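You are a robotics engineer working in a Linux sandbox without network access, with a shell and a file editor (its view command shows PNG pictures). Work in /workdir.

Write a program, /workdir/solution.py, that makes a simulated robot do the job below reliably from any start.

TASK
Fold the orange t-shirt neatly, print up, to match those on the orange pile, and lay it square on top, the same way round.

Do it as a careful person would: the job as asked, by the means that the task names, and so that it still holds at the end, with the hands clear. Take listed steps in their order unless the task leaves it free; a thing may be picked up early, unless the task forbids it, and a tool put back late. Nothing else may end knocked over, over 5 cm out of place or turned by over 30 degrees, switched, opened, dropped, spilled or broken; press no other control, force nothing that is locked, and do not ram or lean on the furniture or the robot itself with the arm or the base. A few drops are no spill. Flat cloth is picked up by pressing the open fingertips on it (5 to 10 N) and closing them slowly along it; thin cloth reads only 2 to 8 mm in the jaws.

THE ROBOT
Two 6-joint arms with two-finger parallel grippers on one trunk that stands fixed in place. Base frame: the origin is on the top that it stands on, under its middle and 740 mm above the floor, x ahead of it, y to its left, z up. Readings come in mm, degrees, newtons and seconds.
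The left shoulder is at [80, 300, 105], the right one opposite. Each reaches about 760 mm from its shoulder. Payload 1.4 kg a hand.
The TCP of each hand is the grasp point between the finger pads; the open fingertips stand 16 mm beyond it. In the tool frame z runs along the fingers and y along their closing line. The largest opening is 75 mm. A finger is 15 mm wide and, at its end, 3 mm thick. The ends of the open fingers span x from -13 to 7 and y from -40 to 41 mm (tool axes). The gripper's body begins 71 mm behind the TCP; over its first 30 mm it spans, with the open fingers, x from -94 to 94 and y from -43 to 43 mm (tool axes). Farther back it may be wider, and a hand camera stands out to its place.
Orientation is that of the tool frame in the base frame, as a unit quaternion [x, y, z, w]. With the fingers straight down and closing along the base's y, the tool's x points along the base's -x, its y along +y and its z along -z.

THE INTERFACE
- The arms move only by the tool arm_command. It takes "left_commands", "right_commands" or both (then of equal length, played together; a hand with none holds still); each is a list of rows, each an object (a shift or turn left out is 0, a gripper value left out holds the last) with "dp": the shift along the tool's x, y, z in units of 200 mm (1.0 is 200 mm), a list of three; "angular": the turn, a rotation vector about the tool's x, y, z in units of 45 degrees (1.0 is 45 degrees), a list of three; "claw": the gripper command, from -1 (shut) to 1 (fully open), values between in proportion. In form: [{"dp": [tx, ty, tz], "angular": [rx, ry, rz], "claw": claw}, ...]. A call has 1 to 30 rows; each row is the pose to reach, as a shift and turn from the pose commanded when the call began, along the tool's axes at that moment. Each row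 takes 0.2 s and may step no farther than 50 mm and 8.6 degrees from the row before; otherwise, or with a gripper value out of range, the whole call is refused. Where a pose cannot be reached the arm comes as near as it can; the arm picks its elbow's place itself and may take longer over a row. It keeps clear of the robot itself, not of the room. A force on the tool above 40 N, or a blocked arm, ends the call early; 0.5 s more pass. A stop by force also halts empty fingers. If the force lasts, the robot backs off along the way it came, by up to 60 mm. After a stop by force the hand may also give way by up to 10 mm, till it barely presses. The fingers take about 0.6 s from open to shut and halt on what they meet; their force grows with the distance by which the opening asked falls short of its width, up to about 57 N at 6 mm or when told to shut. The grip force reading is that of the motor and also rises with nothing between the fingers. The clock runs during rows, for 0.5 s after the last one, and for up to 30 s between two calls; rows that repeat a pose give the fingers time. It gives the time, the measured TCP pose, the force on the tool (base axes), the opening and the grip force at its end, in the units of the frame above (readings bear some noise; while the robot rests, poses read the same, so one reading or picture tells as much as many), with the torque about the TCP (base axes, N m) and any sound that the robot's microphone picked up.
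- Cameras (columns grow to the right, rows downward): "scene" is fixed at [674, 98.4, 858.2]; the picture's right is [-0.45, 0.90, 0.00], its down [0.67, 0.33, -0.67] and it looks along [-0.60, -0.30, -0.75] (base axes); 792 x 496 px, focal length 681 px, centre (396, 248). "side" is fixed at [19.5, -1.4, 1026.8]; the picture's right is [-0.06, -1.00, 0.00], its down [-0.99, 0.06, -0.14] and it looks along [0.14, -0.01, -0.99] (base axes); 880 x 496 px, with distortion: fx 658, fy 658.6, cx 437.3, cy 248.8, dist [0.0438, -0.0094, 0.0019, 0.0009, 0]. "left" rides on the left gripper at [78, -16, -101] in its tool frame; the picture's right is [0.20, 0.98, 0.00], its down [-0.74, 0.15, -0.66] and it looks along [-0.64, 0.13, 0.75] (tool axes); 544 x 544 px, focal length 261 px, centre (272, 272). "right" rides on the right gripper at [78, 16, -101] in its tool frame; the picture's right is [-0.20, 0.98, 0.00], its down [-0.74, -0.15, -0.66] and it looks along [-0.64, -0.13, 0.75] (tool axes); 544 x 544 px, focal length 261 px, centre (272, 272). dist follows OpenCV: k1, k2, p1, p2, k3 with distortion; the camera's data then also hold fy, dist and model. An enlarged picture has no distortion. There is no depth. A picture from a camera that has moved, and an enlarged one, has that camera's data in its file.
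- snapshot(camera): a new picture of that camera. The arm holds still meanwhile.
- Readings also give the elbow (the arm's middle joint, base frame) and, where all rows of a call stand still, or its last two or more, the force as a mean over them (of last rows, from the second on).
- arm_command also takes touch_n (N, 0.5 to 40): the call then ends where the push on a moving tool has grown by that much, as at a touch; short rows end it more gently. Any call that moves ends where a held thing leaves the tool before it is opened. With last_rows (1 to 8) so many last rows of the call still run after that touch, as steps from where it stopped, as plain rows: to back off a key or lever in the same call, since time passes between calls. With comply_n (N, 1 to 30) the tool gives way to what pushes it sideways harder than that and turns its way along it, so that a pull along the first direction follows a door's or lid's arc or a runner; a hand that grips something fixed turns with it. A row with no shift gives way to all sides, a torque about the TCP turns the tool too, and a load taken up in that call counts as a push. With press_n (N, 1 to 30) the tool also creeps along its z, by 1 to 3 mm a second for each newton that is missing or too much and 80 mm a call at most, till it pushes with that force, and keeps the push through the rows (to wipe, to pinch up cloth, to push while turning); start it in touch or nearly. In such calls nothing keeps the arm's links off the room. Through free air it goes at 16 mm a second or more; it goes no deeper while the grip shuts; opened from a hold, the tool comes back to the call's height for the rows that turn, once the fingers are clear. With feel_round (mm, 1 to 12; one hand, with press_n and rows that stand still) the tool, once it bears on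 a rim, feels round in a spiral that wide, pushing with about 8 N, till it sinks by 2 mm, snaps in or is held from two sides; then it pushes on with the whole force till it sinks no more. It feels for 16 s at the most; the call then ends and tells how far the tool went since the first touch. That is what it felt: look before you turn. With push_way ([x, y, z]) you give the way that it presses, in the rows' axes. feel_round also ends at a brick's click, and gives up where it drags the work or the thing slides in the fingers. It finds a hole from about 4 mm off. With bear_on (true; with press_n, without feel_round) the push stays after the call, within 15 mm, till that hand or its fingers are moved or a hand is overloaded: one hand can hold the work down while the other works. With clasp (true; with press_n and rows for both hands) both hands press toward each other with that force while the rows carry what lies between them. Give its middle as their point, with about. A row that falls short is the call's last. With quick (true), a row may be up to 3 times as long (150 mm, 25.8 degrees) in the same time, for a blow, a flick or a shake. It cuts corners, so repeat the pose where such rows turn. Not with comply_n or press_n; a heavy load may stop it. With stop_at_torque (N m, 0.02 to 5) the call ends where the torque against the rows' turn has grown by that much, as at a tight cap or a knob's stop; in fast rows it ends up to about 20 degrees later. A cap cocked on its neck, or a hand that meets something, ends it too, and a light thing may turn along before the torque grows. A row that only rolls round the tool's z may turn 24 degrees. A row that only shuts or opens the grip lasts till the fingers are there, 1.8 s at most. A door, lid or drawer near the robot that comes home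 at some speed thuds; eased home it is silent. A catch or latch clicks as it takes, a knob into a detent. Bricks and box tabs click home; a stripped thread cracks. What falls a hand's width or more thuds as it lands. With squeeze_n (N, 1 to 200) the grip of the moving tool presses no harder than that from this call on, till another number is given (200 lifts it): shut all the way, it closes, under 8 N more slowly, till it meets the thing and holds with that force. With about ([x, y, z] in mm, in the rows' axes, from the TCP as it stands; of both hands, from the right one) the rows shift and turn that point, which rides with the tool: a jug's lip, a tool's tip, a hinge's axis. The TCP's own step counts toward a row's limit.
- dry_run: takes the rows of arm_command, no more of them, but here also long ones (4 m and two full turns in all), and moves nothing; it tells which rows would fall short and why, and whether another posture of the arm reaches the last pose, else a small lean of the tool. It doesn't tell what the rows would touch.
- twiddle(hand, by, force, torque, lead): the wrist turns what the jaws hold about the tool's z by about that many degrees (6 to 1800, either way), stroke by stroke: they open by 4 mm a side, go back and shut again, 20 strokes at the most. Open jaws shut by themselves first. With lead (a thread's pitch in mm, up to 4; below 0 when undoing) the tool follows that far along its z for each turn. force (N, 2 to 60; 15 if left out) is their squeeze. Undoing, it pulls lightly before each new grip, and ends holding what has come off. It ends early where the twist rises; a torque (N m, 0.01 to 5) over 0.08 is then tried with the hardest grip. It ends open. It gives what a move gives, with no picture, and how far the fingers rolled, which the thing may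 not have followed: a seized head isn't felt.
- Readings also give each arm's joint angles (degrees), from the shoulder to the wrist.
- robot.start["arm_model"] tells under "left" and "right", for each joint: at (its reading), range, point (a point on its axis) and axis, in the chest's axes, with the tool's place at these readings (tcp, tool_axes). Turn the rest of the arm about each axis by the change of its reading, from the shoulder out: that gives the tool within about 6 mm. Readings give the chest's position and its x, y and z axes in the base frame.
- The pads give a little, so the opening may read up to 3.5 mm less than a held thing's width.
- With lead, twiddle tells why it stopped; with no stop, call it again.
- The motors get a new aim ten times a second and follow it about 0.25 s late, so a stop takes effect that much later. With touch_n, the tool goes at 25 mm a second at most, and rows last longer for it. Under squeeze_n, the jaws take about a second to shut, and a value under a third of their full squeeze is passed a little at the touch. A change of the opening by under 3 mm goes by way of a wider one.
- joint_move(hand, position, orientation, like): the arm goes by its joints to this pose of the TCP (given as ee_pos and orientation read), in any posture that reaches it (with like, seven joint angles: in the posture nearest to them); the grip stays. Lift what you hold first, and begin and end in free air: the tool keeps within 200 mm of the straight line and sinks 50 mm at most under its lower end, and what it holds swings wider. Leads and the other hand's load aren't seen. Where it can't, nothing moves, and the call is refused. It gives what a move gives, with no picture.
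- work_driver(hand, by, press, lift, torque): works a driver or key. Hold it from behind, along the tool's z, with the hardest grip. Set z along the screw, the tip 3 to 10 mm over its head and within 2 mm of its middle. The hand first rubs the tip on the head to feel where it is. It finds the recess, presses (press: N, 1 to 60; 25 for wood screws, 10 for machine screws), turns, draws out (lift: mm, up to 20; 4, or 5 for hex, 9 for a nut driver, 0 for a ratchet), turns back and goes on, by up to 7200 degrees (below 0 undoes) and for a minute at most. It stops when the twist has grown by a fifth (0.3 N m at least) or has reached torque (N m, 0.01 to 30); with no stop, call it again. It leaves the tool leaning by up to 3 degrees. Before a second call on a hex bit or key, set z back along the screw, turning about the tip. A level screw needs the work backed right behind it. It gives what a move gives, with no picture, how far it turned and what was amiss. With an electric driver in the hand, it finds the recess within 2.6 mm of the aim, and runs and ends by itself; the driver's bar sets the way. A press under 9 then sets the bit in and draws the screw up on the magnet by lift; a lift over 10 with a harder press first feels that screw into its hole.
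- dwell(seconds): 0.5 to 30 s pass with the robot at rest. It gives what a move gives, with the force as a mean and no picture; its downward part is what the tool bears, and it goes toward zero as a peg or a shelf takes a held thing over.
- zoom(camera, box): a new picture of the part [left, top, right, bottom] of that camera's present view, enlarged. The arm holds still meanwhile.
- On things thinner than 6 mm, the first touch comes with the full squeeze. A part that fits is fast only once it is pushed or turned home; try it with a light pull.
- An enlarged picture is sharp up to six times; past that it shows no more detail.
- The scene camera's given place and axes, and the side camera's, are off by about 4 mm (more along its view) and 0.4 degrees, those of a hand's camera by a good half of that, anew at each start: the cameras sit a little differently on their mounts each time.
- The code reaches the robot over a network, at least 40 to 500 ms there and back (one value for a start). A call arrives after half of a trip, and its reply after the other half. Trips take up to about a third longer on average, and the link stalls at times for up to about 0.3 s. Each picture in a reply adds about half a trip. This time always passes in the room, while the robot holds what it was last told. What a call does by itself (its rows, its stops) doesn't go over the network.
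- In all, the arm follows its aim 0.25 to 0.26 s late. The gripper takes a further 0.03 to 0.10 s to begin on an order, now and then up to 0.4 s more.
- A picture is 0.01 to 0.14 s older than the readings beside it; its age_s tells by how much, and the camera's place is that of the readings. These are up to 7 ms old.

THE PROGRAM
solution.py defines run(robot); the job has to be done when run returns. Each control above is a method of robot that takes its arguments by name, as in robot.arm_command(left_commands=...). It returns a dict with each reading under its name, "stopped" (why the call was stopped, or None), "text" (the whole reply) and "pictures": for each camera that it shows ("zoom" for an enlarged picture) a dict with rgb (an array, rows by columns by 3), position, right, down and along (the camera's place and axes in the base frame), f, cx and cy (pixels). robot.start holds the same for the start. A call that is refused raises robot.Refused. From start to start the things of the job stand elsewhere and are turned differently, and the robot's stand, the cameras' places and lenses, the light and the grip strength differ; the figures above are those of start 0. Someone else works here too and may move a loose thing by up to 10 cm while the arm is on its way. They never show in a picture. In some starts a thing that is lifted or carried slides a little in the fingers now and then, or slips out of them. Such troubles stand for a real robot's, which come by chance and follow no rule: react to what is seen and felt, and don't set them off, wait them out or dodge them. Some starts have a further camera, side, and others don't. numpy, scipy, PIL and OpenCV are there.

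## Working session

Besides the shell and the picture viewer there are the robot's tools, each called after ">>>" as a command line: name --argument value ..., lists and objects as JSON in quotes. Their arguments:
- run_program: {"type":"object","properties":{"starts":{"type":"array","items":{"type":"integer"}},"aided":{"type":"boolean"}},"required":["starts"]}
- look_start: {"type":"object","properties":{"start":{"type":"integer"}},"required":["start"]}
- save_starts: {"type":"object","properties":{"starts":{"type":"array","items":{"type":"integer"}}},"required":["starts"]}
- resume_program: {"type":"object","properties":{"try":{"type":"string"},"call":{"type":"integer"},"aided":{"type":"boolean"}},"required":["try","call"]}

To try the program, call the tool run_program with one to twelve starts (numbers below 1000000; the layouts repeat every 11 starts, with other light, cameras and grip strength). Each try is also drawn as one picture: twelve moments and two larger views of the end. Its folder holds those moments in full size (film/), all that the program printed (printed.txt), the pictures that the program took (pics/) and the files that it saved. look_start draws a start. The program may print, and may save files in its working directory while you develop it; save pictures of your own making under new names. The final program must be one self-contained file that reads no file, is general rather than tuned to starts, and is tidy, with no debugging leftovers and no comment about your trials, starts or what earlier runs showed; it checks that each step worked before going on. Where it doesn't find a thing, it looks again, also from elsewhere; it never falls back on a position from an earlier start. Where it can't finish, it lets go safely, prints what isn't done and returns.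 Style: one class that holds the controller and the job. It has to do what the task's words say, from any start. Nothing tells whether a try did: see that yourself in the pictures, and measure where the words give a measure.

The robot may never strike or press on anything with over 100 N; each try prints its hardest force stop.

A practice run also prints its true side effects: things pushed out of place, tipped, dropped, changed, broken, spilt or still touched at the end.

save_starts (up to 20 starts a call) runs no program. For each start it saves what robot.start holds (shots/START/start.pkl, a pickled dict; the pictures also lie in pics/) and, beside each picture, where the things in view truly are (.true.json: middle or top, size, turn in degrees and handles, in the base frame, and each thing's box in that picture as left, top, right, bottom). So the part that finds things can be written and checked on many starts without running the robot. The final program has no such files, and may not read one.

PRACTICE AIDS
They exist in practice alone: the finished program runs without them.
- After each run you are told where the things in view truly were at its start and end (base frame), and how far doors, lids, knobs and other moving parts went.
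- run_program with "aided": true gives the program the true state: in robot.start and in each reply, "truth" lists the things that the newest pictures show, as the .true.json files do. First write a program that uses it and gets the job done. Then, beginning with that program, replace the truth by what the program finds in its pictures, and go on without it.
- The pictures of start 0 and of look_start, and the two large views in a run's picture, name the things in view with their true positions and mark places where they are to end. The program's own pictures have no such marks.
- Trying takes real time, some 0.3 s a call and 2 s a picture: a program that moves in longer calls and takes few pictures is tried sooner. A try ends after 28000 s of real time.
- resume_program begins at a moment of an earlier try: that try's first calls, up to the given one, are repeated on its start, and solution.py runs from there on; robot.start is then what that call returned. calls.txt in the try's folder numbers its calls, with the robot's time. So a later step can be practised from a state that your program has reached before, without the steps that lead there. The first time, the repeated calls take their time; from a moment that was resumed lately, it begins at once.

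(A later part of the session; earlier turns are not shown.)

```bash
cd /workdir; wc -l src/*.py; cat src/a_head.py src/b_motion.py
```

```text
  130 src/a_head.py
  300 src/b_motion.py
  257 src/c_vision.py
  589 src/d_job.py
   93 src/z_dev.py
   15 src/z_push.py
 1384 total
"""Fold the orange t-shirt like those on its pile and lay it square on top.

Lengths are in mm and angles in degrees, in the robot's base frame.
"""
from contextlib import suppress
from itertools import product

import cv2
import numpy as np
from scipy import ndimage, optimize
from scipy.spatial.distance import cdist
from scipy.spatial.transform import Rotation, Slerp

HANDS = ('left', 'right')
SIDE = {'left': 1, 'right': -1}
OTHER = {'left': 'right', 'right': 'left'}
BASE = {hand: np.array([60., 300 * SIDE[hand], 105]) for hand in HANDS}
UP = np.array([0., 0, 1])
UPPER_ARM, FOREARM, WRIST, ELBOW_BEND = 264.1, 252.2, 74.2, 13.75
JOINT_LOW = np.array([-145, -84, 44, -85, -85, -115])
JOINT_HIGH = np.array([145, 114, 171, 85, 85, 115])
JAW = 45

# The top view: a map of the table with x upward and y to the left.
CELL = 2.
MAP_X, MAP_Y = np.meshgrid(np.arange(680, -200, -CELL), np.arange(860, -860, -CELL), indexing='ij')

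# Half the shirt's pattern, as (across from its middle, down from the top of the collar).
COLLAR, SHOULDER, SLEEVE_TIP, CUFF, ARMPIT, HEM = map(np.array, (
    (52., 0), (148., 45), (260., 135), (199., 218), (166., 196), (166., 474)))
PATTERN = np.array([(0, 13), (30, 10), COLLAR, (60, 12), SHOULDER, (206, 85),
                    SLEEVE_TIP, CUFF, ARMPIT, HEM, (0, HEM[1])])
FOLDED_WIDTH, FOLDED_LENGTH = 215., 244.
SIDEWAYS = [(560, 430, 0), (560, 365, 0), (385, 190, 0), (200, 32, 0)]  # The hands' way in laying it on its side.
FLASK = 73.  # From the blue of the print to the middle of a folded shirt.
PILE_TOP, PACKET_TOP = 41., 72.


def wrap(angle, period=360):
    return (angle + period / 2) % period - period / 2


def unit(vector):
    return vector / max(np.linalg.norm(vector), 1e-9)


def heading(vector):
    return np.degrees(np.arctan2(vector[..., 1], vector[..., 0]))


def towards(angle):
    return np.stack([np.cos(np.radians(angle)), np.sin(np.radians(angle))], -1)


def resample(line, step):
    """Points at even steps along a polyline."""
    along = np.r_[0, np.cumsum(np.linalg.norm(np.diff(line, axis=0), axis=1))]
    at = np.arange(0, along[-1], step)
    return np.stack([np.interp(at, along, line[:, k]) for k in range(line.shape[1])], 1)


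def tool_axes(yaw, lean):
    """Tool frames: fingers down, back of the hand to `yaw`, then tipped towards the vector `lean`."""
    yaw, lean = np.radians(yaw), np.radians(lean)
    tip = Rotation.from_rotvec(np.c_[lean[:, 1], -lean[:, 0], 0 * yaw])
    return (tip * Rotation.from_rotvec(yaw[:, None] * UP)).as_matrix() @ np.diag([-1., 1, -1])


def solve_arm(hand, at, axes):
    """For tool poses: whether the joints allow each, and balls (x, y, z, radius) that cover the arm."""
    def dot(a, b):
        return (a * b).sum(-1)

    def on_tool(*point):
        return at + axes @ np.array(point, float)

    wrist = on_tool(-44, 0, -166)
    swing = heading(wrist - BASE[hand])
    out = np.c_[towards(swing), 0 * swing]
    across = np.cross(UP, out)
    fingers = axes[:, :, 2]
    pitch = np.arctan2(dot(fingers, out), -fingers[:, 2])
    front = out * np.cos(pitch)[:, None] + UP * np.sin(pitch)[:, None]
    knuckle = wrist + WRIST * np.cross(front, across)
    shoulder = BASE[hand] + 20 * out
    far, high = dot(knuckle - shoulder, out), (knuckle - shoulder)[:, 2]
    cosine = (far ** 2 + high ** 2 - UPPER_ARM ** 2 - FOREARM ** 2) / (2 * UPPER_ARM * FOREARM)
    bend = np.arccos(np.clip(cosine, -1, 1))
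    lift = np.arctan2(far, high) - np.arctan2(FOREARM * np.sin(bend), UPPER_ARM + FOREARM * np.cos(bend))
    roll = np.arctan2(dot(np.cross(-front, axes[:, :, 0]), fingers), dot(-front, axes[:, :, 0]))
    joints = np.c_[swing, np.degrees(lift), np.degrees(bend) + ELBOW_BEND,
                   wrap(180 - np.degrees(pitch + lift + bend) - ELBOW_BEND),
                   np.degrees(np.arcsin(np.clip(dot(fingers, across), -1, 1))), np.degrees(roll)]
    allowed = ((joints > JOINT_LOW) & (joints < JOINT_HIGH)).all(1)
    elbow = shoulder + UPPER_ARM * (out * np.sin(lift)[:, None] + UP * np.cos(lift)[:, None])
    parts = [(shoulder, elbow, 5, 42), (elbow, knuckle, 6, 42), (wrist, wrist + 75 * front, 2, 35),
             (wrist, on_tool(-44, 0, -105), 2, 36),
             (on_tool(-75, -28, -80), on_tool(-75, 28, -80), 2, 22),
             (on_tool(-10, -28, -65), on_tool(-10, 28, -65), 2, 22),
             (on_tool(25, 0, -110), on_tool(80, -16 * SIDE[hand], -101), 2, 20),
             (on_tool(-12, 0, -25), on_tool(-3, 0, 5), 2, 18)]
    balls = [np.c_[a + (b - a) * k, np.full(len(at), radius)]
             for a, b, count, radius in parts for k in np.linspace(0, 1, count)]
    return allowed, np.stack(balls, 1)


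def arm_gaps(left, right):
    """The gap between the arms for each pairing of their postures, given as balls."""
    gaps = cdist(left[..., :3].reshape(-1, 3), right[..., :3].reshape(-1, 3))
    gaps -= left[..., 3].reshape(-1, 1)
    gaps -= right[..., 3].ravel()
    return gaps.reshape(left.shape[:2] + right.shape[:2]).min((1, 3))


class ShirtFolder:
    """The arms' controller, the cameras' reading and the job."""

    def __init__(self, robot):
        self.robot = robot
        self.state = robot.start
        self.cameras = [name for name in ('side', 'scene') if name in robot.start['pictures']]
        self.sent, self.aim = {}, {hand: np.full(7, 75.) for hand in HANDS}
        self.adopt_readings()
        self.wall = self.edge = self.limit = np.inf
        self.hem_side = self.pile_side = -1
        self.rest_joints = {}
        self.wider = 0  # What is added to the strip's width, as learnt from a fold that failed.
        self.home = self.pile = None
        self.top, self.offset, self.unsure = PILE_TOP, np.zeros(3), False  # The pile's height; its top print's pose on it.

    # ------------------------------------------------------------------ moving

    def pose(self, hand):
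        return (np.array(self.state[hand + '_ee_pos'], float),
                Rotation.from_quat(self.state[hand + '_orientation']).as_matrix())

    def free(self, hand, at, axes):
        """Which tool poses are in reach and clear of the wall, the table, the camera pole and the arm itself."""
        allowed, balls = solve_arm(hand, at, axes)
        x, y, z, radius = np.moveaxis(balls, -1, 0)
        foot = np.sqrt((x - BASE[hand][0]) ** 2 + (y - BASE[hand][1]) ** 2 + np.maximum(z - 150, 0) ** 2) - radius
        camera = np.linalg.norm(balls[:, :5, :3] - balls[:, -3:-2, :3], axis=2) - radius[:, :5] - radius[:, -3:-2]
        return (allowed & ((x + radius).max(1) < self.wall - 14) & ((np.hypot(x, y) - radius).min(1) > 32)
                & (foot[:, -8:].min(1) > 64) & (camera.min(1) > 20)
                & ((z - radius)[:, :-2].min(1) > np.minimum(at[:, 2] - 10, 12)))

    def postures(self, hand, aims):
        """Tool frames for aims (x, y, z, yaw, lean x, lean y), each tipped no more than it must be."""
        tips = np.r_[np.arange(0, 130, 1.5), np.arange(-1.5, -40, -1.5)]
        every = np.repeat(aims, len(tips), 0)
        lean = every[:, 4:6] + np.tile(tips, len(aims))[:, None] * towards(heading(every[:, :3] - BASE[hand]))
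        axes = tool_axes(every[:, 3], lean)
        good = self.free(hand, every[:, :3], axes).reshape(len(aims), -1)
        if not good.any(1).all():
            raise RuntimeError(f'the {hand} hand cannot reach {np.round(aims[np.argmin(good.any(1))])}')
        least = np.argmin(np.where(good, np.abs(tips), np.inf), 1)
        return axes.reshape(len(aims), -1, 3, 3)[np.arange(len(aims)), least]

    def plan(self, legs, step=48, turn=8.3):
        """Poses, row by row, for straight legs. A leg gives each hand its new at, yaw, lean or jaw."""
        hands = [hand for hand in HANDS if any(hand in leg for leg in legs)]
        aim = {hand: self.aim[hand] for hand in hands}
        path = {hand: [(*self.sent[hand], 0)] for hand in hands}
        knots = np.linspace(0, 1, 13)
        for leg in legs:
            lines, cost = {}, np.zeros(len(knots) - 1)
            for hand in hands:
                goal, end = leg.get(hand, {}), aim[hand].copy()
                end[:3] = goal.get('at', end[:3] + goal.get('by', 0))
                end[3] = goal.get('yaw', end[3])
                end[4:6] = goal.get('lean', end[4:6])
                end[6] = goal.get('jaw', end[6])
                aims = aim[hand] + knots[:, None] * (end - aim[hand])
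                frames = Rotation.from_matrix([path[hand][-1][1], *self.postures(hand, aims[1:])])
                cost = np.maximum(cost, np.degrees((frames[:-1].inv() * frames[1:]).magnitude()) / turn)
                cost = np.maximum(cost, np.linalg.norm(aims[1, :3] - aims[0, :3]) / leg.get('step', step))
                lines[hand] = aim[hand], end, Slerp(knots, frames)
                aim[hand] = end
            spent = np.r_[0, np.cumsum(cost + 1e-6)]
            count = max(int(np.ceil(spent[-1] - 1e-3)), leg.get('rows', 1))
            for share in np.interp(np.arange(1, count + 1) / count * spent[-1], spent, knots):
                for hand, (begin, end, frames) in lines.items():
                    now = begin + share * (end - begin)
                    path[hand].append((now[:3], frames(share).as_matrix(), now[6] if leg.get('slowly') else end[6]))
        return {hand: rows[1:] for hand, rows in path.items()}, aim

    def commands(self, path):
        """Poses as rows relative to the poses last commanded."""
        rows = {}
        for hand, poses in path.items():
            at, axes = self.sent[hand]
            rows[hand + '_commands'] = [
                {'dp': (axes.T @ (to - at) / 200).tolist(),
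                 'angular': (np.degrees(Rotation.from_matrix(axes.T @ frame).as_rotvec()) / 45).tolist(),
                 'claw': float(jaw / 37.5 - 1)} for to, frame, jaw in poses]
        return rows

    def move(self, *legs, quick=False):
        """Play the legs; raises RuntimeError where the arms did not get to the end."""
        path, aim = self.plan(legs, 140, 25) if quick else self.plan(legs)
        for first in range(0, len(next(iter(path.values()))), 30):
            part = {hand: poses[first:first + 30] for hand, poses in path.items()}
            self.state = self.robot.arm_command(**self.commands(part), **({'quick': True} if quick else {}))
            self.sent.update({hand: poses[-1][:2] for hand, poses in part.items()})
            lag = max(np.linalg.norm(self.lag(hand)) for hand in part)
            if self.state['stopped'] or 'out of reach' in self.state['text'] or lag > 60:
                self.adopt_readings(part)
                raise RuntimeError(f"a move ended early ({self.state['stopped'] or 'it fell short'})")
        self.aim.update(aim)

    def lag(self, hand):
        """How far the soft arm has stayed behind its command."""
        return self.sent[hand][0] - self.pose(hand)[0]

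    def adopt_readings(self, hands=HANDS):
        """Take the measured poses for the commanded ones, as after a stop."""
        for hand in hands:
            at, axes = self.sent[hand] = self.pose(hand)
            lean = np.degrees(np.arccos(np.clip(-axes[2, 2], -1, 1))) * unit(axes[:2, 2])
            back = tool_axes(np.zeros(1), lean[None])[0].T @ axes[:, 0]
            outward = self.outward(hand, at)
            yaw = outward + wrap(-heading(back) - outward)
            self.aim[hand] = np.r_[at, yaw, lean, self.aim[hand][6]]

    def passable(self, *legs):
        """Whether the arms could play these legs without meeting each other."""
        try:
            path, _ = self.plan(legs)
        except RuntimeError:
            return False
        rows = len(next(iter(path.values())))
        some = np.unique(np.linspace(0, rows - 1, 30).round().astype(int))
        path = {hand: [poses[k] for k in some] for hand, poses in path.items()}
        poses = ([self.sent[hand]] + path.get(hand, [self.sent[hand]] * len(some)) for hand in HANDS)
        gaps = np.diag(arm_gaps(*(solve_arm(hand, *(np.array([pose[k] for pose in rows]) for k in (0, 1)))[1]
                                  for hand, rows in zip(HANDS, poses))))
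        return (gaps.min() > min(gaps[0], gaps[-1], 45) - 12
                and 'short' not in self.robot.dry_run(**self.commands(path))['text'])

    @staticmethod
    def outward(hand, at):
        return heading(np.asarray(at[:2]) - BASE[hand][:2])

    @staticmethod
    def ahead(at):
        """The place, or one before it from where a hand gets round its own foot."""
        return np.maximum(at, [240, -np.inf, 0])

    def resting(self, hand):
        """A place from where the arm hides little of the table."""
        at = [320, 345 * SIDE[hand], 360]
        return {'at': at, 'yaw': self.outward(hand, at), 'lean': 0, 'jaw': JAW}

    def swing(self, hand, goal):
        """Take one hand round its own foot to a goal, at the greater of the two heights."""
        here, there = self.aim[hand], np.r_[goal['at'], goal['yaw'], np.zeros(2) + goal['lean']]
        half = (here[:6] + there) / 2
        out = half[:2] - BASE[hand][:2]
        via = np.r_[BASE[hand][:2] + max(np.linalg.norm(out), 270) * unit(out), max(here[2], there[2])]
        self.move({hand: {'at': via, 'yaw': self.rolled(hand, via, half[3]), 'lean': half[4:]}}, {hand: goal})

    def travel(self, *legs):
        """Play the legs with the hands together or in turn, whichever keeps them apart; false where neither does."""
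        in_turn = [[{hand: leg[hand]} for leg in legs] for hand in legs[0]]
        for way in (legs, sum(in_turn, []), sum(in_turn[::-1], [])):
            if self.passable(*way):
                self.move(*way)
                return True
        return False

    def release(self, hands=HANDS, rest=True, jaw=JAW):
        """Open the fingers, draw them up out of the cloth and go to rest."""
        self.move({**{hand: {'by': UP, 'jaw': jaw} for hand in hands}, 'rows': 3}, {hand: {'by': 55 * UP} for hand in hands})
        legs = [{hand: {'at': self.ahead(self.aim[hand][:3] + 50 * UP)} for hand in hands}]
        if rest:
            legs += [{hand: {'at': [max(self.aim[hand][0], 270), max(SIDE[hand] * self.aim[hand][1], 130) * SIDE[hand], 280],
                             'lean': 0} for hand in hands},
                     {hand: self.resting(hand) for hand in hands}]
        if not self.travel(*legs):
            self.recover()

    def recover(self):
        """Set down what is held, open both hands and bring them to rest by their joints."""
        def attempt(*legs):
            with suppress(RuntimeError, self.robot.Refused):
                self.move(*legs)

        holding = [hand for hand in HANDS if self.holds(hand) and self.aim[hand][2] > 150]
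        if holding:
            attempt(*({hand: {'at': [320, 120 * SIDE[hand], z], 'yaw': -35 * SIDE[hand], 'lean': 0} for hand in holding}
                      for z in (max(self.aim[hand][2] for hand in holding), 130)))
        waiting = sorted(HANDS, key=lambda hand: -SIDE[hand] * self.aim[hand][1])
        for back in (0, 50, 100):
            for hand in waiting:
                self.aim[hand][6] = JAW
                self.state = self.robot.arm_command(**self.commands({hand: [(*self.sent[hand], JAW)] * 3}))
                aside = back * np.r_[unit(np.array(self.resting(hand)['at'][:2]) - self.aim[hand][:2]), 0]
                attempt({hand: {'by': aside + max(200 - self.aim[hand][2], 0) * UP}})
            waiting = [hand for hand in waiting if not self.swing_home(hand)]
        if waiting:
            raise RuntimeError('an arm is stuck')

    def swing_home(self, hand):
        """Bring a hand to rest by its joints; false where it did not get there."""
        rest = self.resting(hand)
        aim = np.r_[rest['at'], rest['yaw'], 0, 0, JAW]
        axes = self.postures(hand, aim[None])[0]
        try:
            self.state = self.robot.joint_move(hand=hand, position=rest['at'], like=self.rest_joints[hand],
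                                               orientation=Rotation.from_matrix(axes).as_quat().tolist())
        except self.robot.Refused:
            return False
        self.aim[hand], self.sent[hand] = aim, (aim[:3], axes)
        if np.linalg.norm(self.lag(hand)) > 30:
            self.adopt_readings([hand])
            return False
        return True

    # ---------------------------------------------------------------- pinching

    def pinch_poses(self, hand, spot, inward, height=0, play=25, jaw=JAW):
        """Ways to set both fingertips at `spot`, closing across the direction `inward`, as (cost, goal)."""
        back, skew, tip = (grid.ravel() for grid in np.meshgrid(
            [180, 0], play * np.arange(-2.4, 2.5, .4), np.arange(-25, 36, 5.), indexing='ij'))
        outward = self.outward(hand, spot)
        yaw = outward + wrap(inward + back + skew - outward)
        lean = tip[:, None] * towards(yaw)
        axes = tool_axes(yaw, lean)
        at = np.r_[spot, height] - 16 * axes[:, :, 2] * [1, 1, 0]
        good = self.free(hand, at + 5 * UP, axes) & self.free(hand, at + 85 * UP, axes) & (np.abs(yaw - outward) < 110)
        cost = (skew / play) ** 2 + (tip / 25) ** 2 + ((yaw - outward) / 110) ** 2
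        return [(cost[k], {'at': at[k] + 70 * UP, 'yaw': yaw[k], 'lean': lean[k], 'jaw': jaw}) for k in np.flatnonzero(good)]

    def best_pair(self, ways, drops=(0,)):
        """From the hands' (cost, goal) lists, the cheapest goals that keep the arms apart: (cost, goals)."""
        ways = {hand: sorted(options, key=lambda way: way[0])[:90] for hand, options in ways.items()}
        if not all(ways.values()):
            return np.inf, None

        def balls(hand, drop):
            if hand not in ways:
                return solve_arm(hand, *(part[None] for part in self.sent[hand]))[1]
            at, yaw, lean = (np.array([goal[key] for _, goal in ways[hand]]) for key in ('at', 'yaw', 'lean'))
            return solve_arm(hand, at - drop * UP, tool_axes(yaw, lean))[1]

        gaps = np.min([arm_gaps(balls('left', drop), balls('right', drop)) for drop in drops], 0)
        costs = np.add.outer(*([cost for cost, _ in ways.get(hand, [(0, None)])] for hand in HANDS))
        costs = costs + np.exp((48 - gaps) / 12)
        best = np.unravel_index(np.argmin(costs), costs.shape)
        return costs[best], {hand: ways[hand][k][1] for hand, k in zip(HANDS, best) if hand in ways}

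    def keep_apart(self, stops):
        """Legs through stops of {hand: (place of the pinch, yaw)}, with the hands turned and tipped to stay apart."""
        change = np.array(list(product((-10, 0, 10), *[(-21, -12, -5, 0, 5, 12, 21)] * 2)))
        last, legs = {hand: np.r_[0, self.aim[hand][4:6]] for hand in HANDS}, []
        for stop in stops:
            ways = {}
            for hand, (tip, yaw) in stop.items():
                new = last[hand] + change
                axes = tool_axes(yaw + new[:, 0], new[:, 1:])
                at = tip - 12 * axes[:, :, 2]
                cost = (change ** 2).sum(1) / 900 + (new ** 2) @ [1 / 400, 1 / 3600, 1 / 3600]
                ways[hand] = [(cost[k], {'at': at[k], 'yaw': yaw + new[k, 0], 'lean': new[k, 1:]})
                              for k in np.flatnonzero(self.free(hand, at, axes))]
            goals = self.best_pair(ways)[1]
            if not goals:
                raise RuntimeError('the arms cannot pass each other')
            last = {hand: np.r_[goal['yaw'] - stop[hand][1], goal['lean']] for hand, goal in goals.items()}
            legs.append(goals)
        return legs

    def hover(self, goals):
        """Bring open hands to their goals from above; false where there is no way."""
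        above = {hand: {**goal, 'at': self.ahead(goal['at'] + 40 * UP)} for hand, goal in goals.items()}
        return self.travel(above, goals)

    def pinch(self, goals, height=0):
        """From their goals, press the open fingertips on the cloth, close them slowly along it and lift a little."""
        spots, depths = {}, {}
        for hand, goal in goals.items():
            spots[hand] = np.r_[goal['at'][:2] + .7 * self.lag(hand)[:2], height + 20]
            depths[hand] = (np.sum((spots[hand] - BASE[hand])[:2] ** 2) + 230 ** 2) / 1e4

        def pressed(rise, **goal):
            return {hand: {'at': at + (rise - depths[hand]) * UP, **goal} for hand, at in spots.items()}

        lifting = ({**pressed(0, jaw=0), 'rows': 3}, {hand: {'at': at + 5 * UP} for hand, at in spots.items()},
                   {**{hand: {'at': at + 45 * UP} for hand, at in spots.items()}, 'step': 30})
        try:
            self.move({hand: {'at': at + 8 * UP} for hand, at in spots.items()}, {**pressed(2), 'step': 15}, pressed(1.6),
                      {**pressed(.6, jaw=0), 'rows': 5, 'slowly': True}, *lifting)
        except RuntimeError:
            if 'held thing' not in (self.state['stopped'] or ''):
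                raise
            self.move(*lifting)

    def holds(self, hand):
        return self.aim[hand][6] < 10 and self.state[hand + '_grip_width'] > .8

    def pinch_any(self, *choices, height=0, through=False, **options):
        """Pinch by the best of some choices of {hand: (spot, inward)}; gives the one that holds, or None.

        With `through`, a hand that got the upper layer alone pinches again.
        """
        found = []
        for grips in choices:
            cost, goals = self.best_pair({hand: self.pinch_poses(hand, *grip, height, **options)
                                          for hand, grip in grips.items()}, (-15, 65))
            found.append((cost, cost - sum(SIDE[hand] * spot[1] for hand, (spot, _) in grips.items()) / 100, goals, grips))
        for cost, _, goals, grips in sorted(found, key=lambda way: way[1]):
            if cost < 30 and self.hover(goals):
                self.pinch(goals, height)
                for wider in (10, 20, 30) if through else ():
                    thin = {hand: goal for hand, goal in goals.items() if self.state[hand + '_grip_width'] < 2.65}
                    if thin:
                        self.move({hand: {'by': -35 * UP} for hand in thin},
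                                  {**{hand: {'jaw': JAW + wider} for hand in thin}, 'rows': 3},
                                  {hand: {'at': goal['at']} for hand, goal in thin.items()})
                        self.pinch(thin, height)
                if all(map(self.holds, goals)):
                    return grips
                self.release(list(goals))
                break
        return None

    def rolled(self, hand, at, yaw, most=103):
        """The yaw nearest to the one asked that the wrist allows here."""
        outward = self.outward(hand, at)
        return np.clip(yaw, outward - most, outward + most)
```

```bash
cd /workdir; cat src/c_vision.py
```

```text
    # ----------------------------------------------------------------- looking

    @staticmethod
    def project(picture, points):
        """Column, row and depth of base-frame points in a picture."""
        ray = points - np.asarray(picture['position'])
        depth = ray @ np.asarray(picture['along'])
        x, y = (ray @ np.asarray(picture[axis]) / np.maximum(depth, 1) for axis in ('right', 'down'))
        if picture.get('dist') is not None:
            k1, k2, p1, p2, k3 = picture['dist']
            r = np.minimum(x * x + y * y, 3)
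            gain = 1 + k1 * r + k2 * r ** 2 + k3 * r ** 3
            x, y = (x * gain + 2 * p1 * x * y + p2 * (r + 2 * x * x),
                    y * gain + p1 * (r + 2 * y * y) + 2 * p2 * x * y)
        return picture['cx'] + picture['f'] * x, picture['cy'] + picture.get('fy', picture['f']) * y, depth

    @staticmethod
    def orange(rgb):
        shade = np.log(cv2.GaussianBlur(rgb.astype('f4'), (0, 0), .7) + 4)
        return (shade[..., 0] - shade[..., 1] > .33) & (shade[..., 1] - shade[..., 2] > .3)

    def top_view(self, picture, height):
        """A picture laid on the map at a height: what is orange, what is in sight, and its colours."""
        rgb = np.ascontiguousarray(picture['rgb'])
        arms = [solve_arm(hand, *(part[None] for part in self.pose(hand)))[1][0] for hand in HANDS]
        posts = [np.c_[np.linspace([x, y, 0], [x, y, top], 40), np.full(40, radius)]
                 for x, y, top, radius in ((0, 0, 950, 18), (60, 300, 105, 36), (60, -300, 105, 36))]
        balls = np.vstack(arms + posts)
        hidden = np.zeros(rgb.shape[:2], 'u1')
        for column, row, depth, radius in zip(*self.project(picture, balls[:, :3]), balls[:, 3]):
            if depth > 60 and max(abs(column), abs(row)) < 5000:
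                cv2.circle(hidden, (int(column), int(row)), int((radius + 14) * picture['f'] / depth), 1, -1)
        cloth = self.orange(rgb)
        column, row, depth = self.project(picture, np.dstack([MAP_X, MAP_Y, np.full_like(MAP_X, height)]))

        def onto_map(image):
            return cv2.remap(image, column.astype('f4') - .5, row.astype('f4') - .5, cv2.INTER_LINEAR)

        seen = (onto_map(((hidden == 0) | ndimage.binary_fill_holes(cloth)).astype('f4')) > .9) & (depth > 0)
        return (onto_map(cloth.astype('f4')) > .5) & seen, seen, onto_map(rgb)

    def snapshot(self, camera):
        return self.robot.snapshot(camera=camera)['pictures'][camera]

    def look(self, height=5):
        """The shirt as the fixed cameras see it: its mask, outline, print, and where the table is in sight."""
        cloth, seen = np.zeros((2,) + MAP_X.shape, bool)
        rgb = np.zeros(MAP_X.shape + (3,), 'u1')
        for camera in self.cameras:
            orange, visible, colours = self.top_view(self.snapshot(camera), height)
            new = visible & ~seen
            cloth[new], rgb[new] = orange[new], colours[new]
            seen |= visible
        cloth &= np.abs(MAP_Y) < 360
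        labels, count = ndimage.label(ndimage.binary_fill_holes(ndimage.binary_closing(cloth, iterations=2)))
        if not count:
            raise RuntimeError('the shirt is not in sight')
        mask = labels == 1 + np.argmax(np.bincount(labels.ravel())[1:])
        border = max(cv2.findContours(mask.astype('u1'), cv2.RETR_EXTERNAL, cv2.CHAIN_APPROX_NONE)[0], key=len)[:, 0]
        border = np.c_[MAP_X[border[:, 1], 0], MAP_Y[0, border[:, 0]]]
        outline = resample(ndimage.gaussian_filter1d(border, 1.2, axis=0, mode='wrap'), 4)
        printed = ndimage.binary_erosion(mask, iterations=4) & ~cloth & seen & (rgb[..., 2] > 1.8 * np.median(rgb[cloth][:, 2]))
        return {'mask': mask, 'seen': seen, 'rgb': rgb, 'outline': outline, 'print': printed,
                'points': np.c_[MAP_X[mask], MAP_Y[mask]]}

    def survey_table(self):
        """Find how far the table goes, and whether a wall or a drop ends it."""
        found = []
        for camera in self.cameras:
            orange, seen, rgb = self.top_view(self.snapshot(camera), 0)
            shade = np.ma.array(np.log(rgb.mean(2) + 4), mask=orange | ~seen | (np.abs(MAP_Y) > 300))
            change = np.abs(shade[:-4] - shade[2:-2]) + np.abs(shade[4:] - shade[2:-2])
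            strength = np.ma.median(change, 1).filled(0) * (change.count(1) > 40) * (MAP_X[2:-2, 0] > 380)
            row = np.argmax(strength) + 2
            if strength.max() > .09 and row > 6:
                beyond, before = np.ma.median(shade[max(row - 20, 0):row - 3]), np.ma.median(shade[row + 30:row + 50])
                found.append((MAP_X[row, 0], bool(beyond - before < -.5)))
        self.edge, drop = found[0] if found else (540., False)
        self.wall = np.inf if drop else self.edge
        self.limit = self.edge - (12 if drop else 56)

    @staticmethod
    def sample(image, points, order=1):
        """Values of a map at table points."""
        cells = [(MAP_X[0, 0] - points[..., 0]) / CELL, (MAP_Y[0, 0] - points[..., 1]) / CELL]
        return ndimage.map_coordinates(image.astype('f4'), cells, order=order, mode='nearest')

    @staticmethod
    def match(outline, shape, usable):
        """Where a piece of the pattern fits the outline best: the error, and a function that places its points."""
        chain = resample(shape, 4)
        centre = chain.mean(0)
        best = (np.inf,)
        for direction in (1, -1):
            index = (np.arange(len(outline))[:, None] + direction * np.arange(len(chain))) % len(outline)
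            pieces = outline[index] @ [1, 1j]
            middle = pieces.mean(1, keepdims=True)
            flip = np.array([1, 1j * direction])
            model = (chain - centre) @ flip
            turn = np.exp(1j * np.angle((pieces - middle) @ model.conj()))[:, None]
            error = np.sqrt(np.mean(np.abs(pieces - middle - turn * model) ** 2, 1))
            error += 1e3 * (1 - usable[index].mean(1))
            k = np.argmin(error)
            if error[k] < best[0]:
                best = error[k], middle[k, 0], turn[k, 0], flip
        error, middle, turn, flip = best

        def place(point):
            z = middle + turn * ((point - centre) @ flip)
            return np.array([z.real, z.imag])

        return error, place

    @staticmethod
    def bends(outline, span=6):
        """How sharply the outline turns at each point; corners are positive, notches negative."""
        ahead, behind = np.roll(outline, -span, 0) - outline, outline - np.roll(outline, span, 0)
        return wrap(heading(ahead) - heading(behind))

    def corner_near(self, view, spot, within=30):
        """The sharpest corner of the outline near a spot, or the spot itself."""
        outline = view['outline']
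        distance = np.linalg.norm(outline - spot, axis=1)
        score = np.where(distance < within, self.bends(outline) - distance / 2, -np.inf)
        return outline[np.argmax(score)] if score.max() > 25 else spot

    def grip_at(self, view, tip, depth=18):
        """A grip on a tip of the cloth: (spot, direction into the cloth), kept on the table and off the wall."""
        points = view['points']
        distance = np.linalg.norm(points - tip, axis=1)
        inward = unit(points[distance < distance.min() + 45].mean(0) - tip)
        spot = tip + depth * inward
        spot[0] = min(spot[0], self.limit)
        return spot, heading(inward)

    def find_sleeve(self, view):
        """A sleeve that lies free on the far side: its tip and where that puts the other shoulder, or None."""
        outline, best = view['outline'], (7.5, None)
        for opening, underarm, splay in product((1, .8, .62), (1, .4), (60, 90, 120)):
            cuff = SLEEVE_TIP + opening * (CUFF - SLEEVE_TIP)
            armpit = cuff + underarm * (ARMPIT - CUFF)
            shape = np.array([(SHOULDER + PATTERN[5]) / 2, PATTERN[5], SLEEVE_TIP, cuff, armpit,
                              armpit + 55 * towards(splay)])
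            error, place = self.match(outline, shape, outline[:, 0] > 190)
            error += (1 - opening) * 2 + (1 - underarm) * 2 + abs(splay - 90) / 50
            if error < best[0]:
                best = error, (self.corner_near(view, place(SLEEVE_TIP)), place(SHOULDER * [-1, 1]))
        return best[1]

    def find_corner(self, view, ends):
        """A free corner from which a straight edge, as long as a hem, runs to one of the held ends: (corner, hand)."""
        outline, found = view['outline'], []
        bends = self.bends(outline, 8)
        peaks = (bends > 55) & (bends == ndimage.maximum_filter1d(bends, 15, mode='wrap'))
        for k, (hand, end), way in product(np.flatnonzero(peaks), ends.items(), (1, -1)):
            corner = self.corner_near(view, outline[k], 15)
            edge = outline[(k + way * np.arange(4, 42)) % len(outline)] - corner
            along = unit(end - corner)
            stray = np.abs(edge @ [-along[1], along[0]]).mean()
            length = np.linalg.norm(end - corner)
            if corner[0] > end[0] + 90 and 170 < length < 350 and edge[-1] @ along > 130 and stray < 22:
                found.append((stray - length / 10, corner, hand))
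        return min(found, key=lambda one: one[0])[1:] if found else None

    def find_hem(self, view):
        """Both hem corners, where the hem lies free at its full length."""
        best = (np.inf,)
        for half in (HEM[0], HEM[0] - 12):
            shape = np.array([[half, 360], [half, HEM[1]], [-half, HEM[1]], [-half, 360]])
            error, place = self.match(view['outline'], shape, view['outline'][:, 0] > 190)
            if error < best[0]:
                best = error, place(shape[1]), place(shape[2])
        return [self.corner_near(view, corner) for corner in best[1:]] if best[0] < 13 else None

    @staticmethod
    def blue(rgb):
        red, green, blue = np.moveaxis(rgb.astype(float), -1, 0)
        return (blue > 1.15 * red) & (blue > 1.08 * green)

    def find_flask(self, view):
        """The middle of the blue in the print, or None where the print does not show."""
        found = view['print'] & self.blue(view['rgb'])
        return np.array([MAP_X[found].mean(), MAP_Y[found].mean()]) if found.sum() > 100 else None

    def read_print(self, picture, near, top):
        """The printed flask nearest to a place: the middle of its blue, the heading of its neck, and the cloth around.

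        The heading is None where the neck is hidden, and all is None where no print shows.
        """
        cloth, _, rgb = self.top_view(picture, top)
        labels, _ = ndimage.label(self.blue(rgb))
        found = []
        for label in 1 + np.flatnonzero(np.bincount(labels.ravel())[1:] > 300 / CELL ** 2):
            flask = np.array([MAP_X[labels == label].mean(), MAP_Y[labels == label].mean()])
            distance = np.hypot(MAP_X - flask[0], MAP_Y - flask[1])
            if cloth[distance < 65].mean() > .3 and np.linalg.norm(flask - near) < 260:
                found.append((flask, distance))
        if not found:
            return None, None, None
        flask, distance = min(found, key=lambda one: np.linalg.norm(one[0] - near))
        around = cloth & (distance < 80)

        def part_at(mask, where):
            labels, _ = ndimage.label(mask)
            return labels == 1 + np.argmax(np.bincount(labels[where], minlength=2)[1:])

        ink = part_at(~cloth & (distance < 75) & (rgb[..., 2] > 1.8 * np.median(rgb[around][:, 2])), distance < 12)
        neck = ink & (distance > 50)
        neck = np.c_[MAP_X[neck], MAP_Y[neck]] - flask
        collar = None
        if len(neck) > 40:
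            alike = np.abs(wrap(heading(neck)[:, None] - heading(neck))) < 20
            collar = heading(neck[alike[np.argmax(alike.sum(1))]].mean(0))
        redness = np.log(rgb[..., 0] + 4.) - np.log(rgb[..., 1] + 4.)
        cloth &= redness > .68 * np.median(redness[around])
        cloth = part_at(ndimage.binary_opening(ndimage.binary_fill_holes(
            ndimage.binary_closing(cloth, iterations=3)), iterations=2), around)
        return flask, collar, np.c_[MAP_X[cloth], MAP_Y[cloth]]

    def on_table(self, lie, points):
        """Pattern points on the table, for a shirt with its collar at lie[:2] and its hem towards lie[2]."""
        points = np.asarray(points, float)
        return lie[:2] + points[..., :1] * self.hem_side * towards(lie[2] - 90) + points[..., 1:] * towards(lie[2])

    def in_pattern(self, lie, points):
        """Table points as (across, down) of a shirt that lies so."""
        return (points - lie[:2]) @ (self.on_table(lie, np.eye(2)) - lie[:2]).T

    def fit_pattern(self, view, down, whole):
        """Fit the pattern, whole or without its near side, to a shirt with its hem roughly towards `down`.

        Gives the lie, how much the shirt is shorter than the pattern, and the misfit of the body and of the sleeves.
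        """
        rim = resample(np.vstack([PATTERN[::-1] * [-1, 1], PATTERN[1:]]), 6)
        rim = rim[whole | (rim[:, 0] > -75)]
        mask = view['mask']
        distance = CELL * (ndimage.distance_transform_edt(~mask) - ndimage.distance_transform_edt(mask))
        clear = ndimage.binary_erosion(view['seen'], iterations=4) & (MAP_X < self.edge - 8)
        sleeve = (np.abs(rim[:, 0]) > 150) & (rim[:, 1] < 235)
        lie = np.array([0., 0, down])
        across, along = self.in_pattern(lie, view['points']).T
        side = np.percentile(across[along > along.max() - 180], 98)
        fit = np.r_[self.on_table(lie, [side - HEM[0], along.max() - HEM[1] + 10]), down, 10]

        def laid(fit):
            return self.on_table(fit, rim - np.outer(rim[:, 1] > 260, [0, fit[3]]))

        for scale in (30, 12, 5):
            used = self.sample(clear, laid(fit), 0) > 0
            if used.sum() < 60:
                return fit[:3], 0, np.inf, np.inf
            fit = optimize.least_squares(
                lambda fit: np.r_[self.sample(distance, laid(fit)[used]) * np.where(sleeve[used], .4, 1), fit[3] / 8],
                fit, loss='cauchy', f_scale=scale, x_scale=[1, 1, .2, 1]).x
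        error = np.abs(self.sample(distance, laid(fit)))
        return fit[:3], fit[3], np.percentile(error[used & ~sleeve], 95), np.percentile(np.r_[0, error[used & sleeve]], 90)
```

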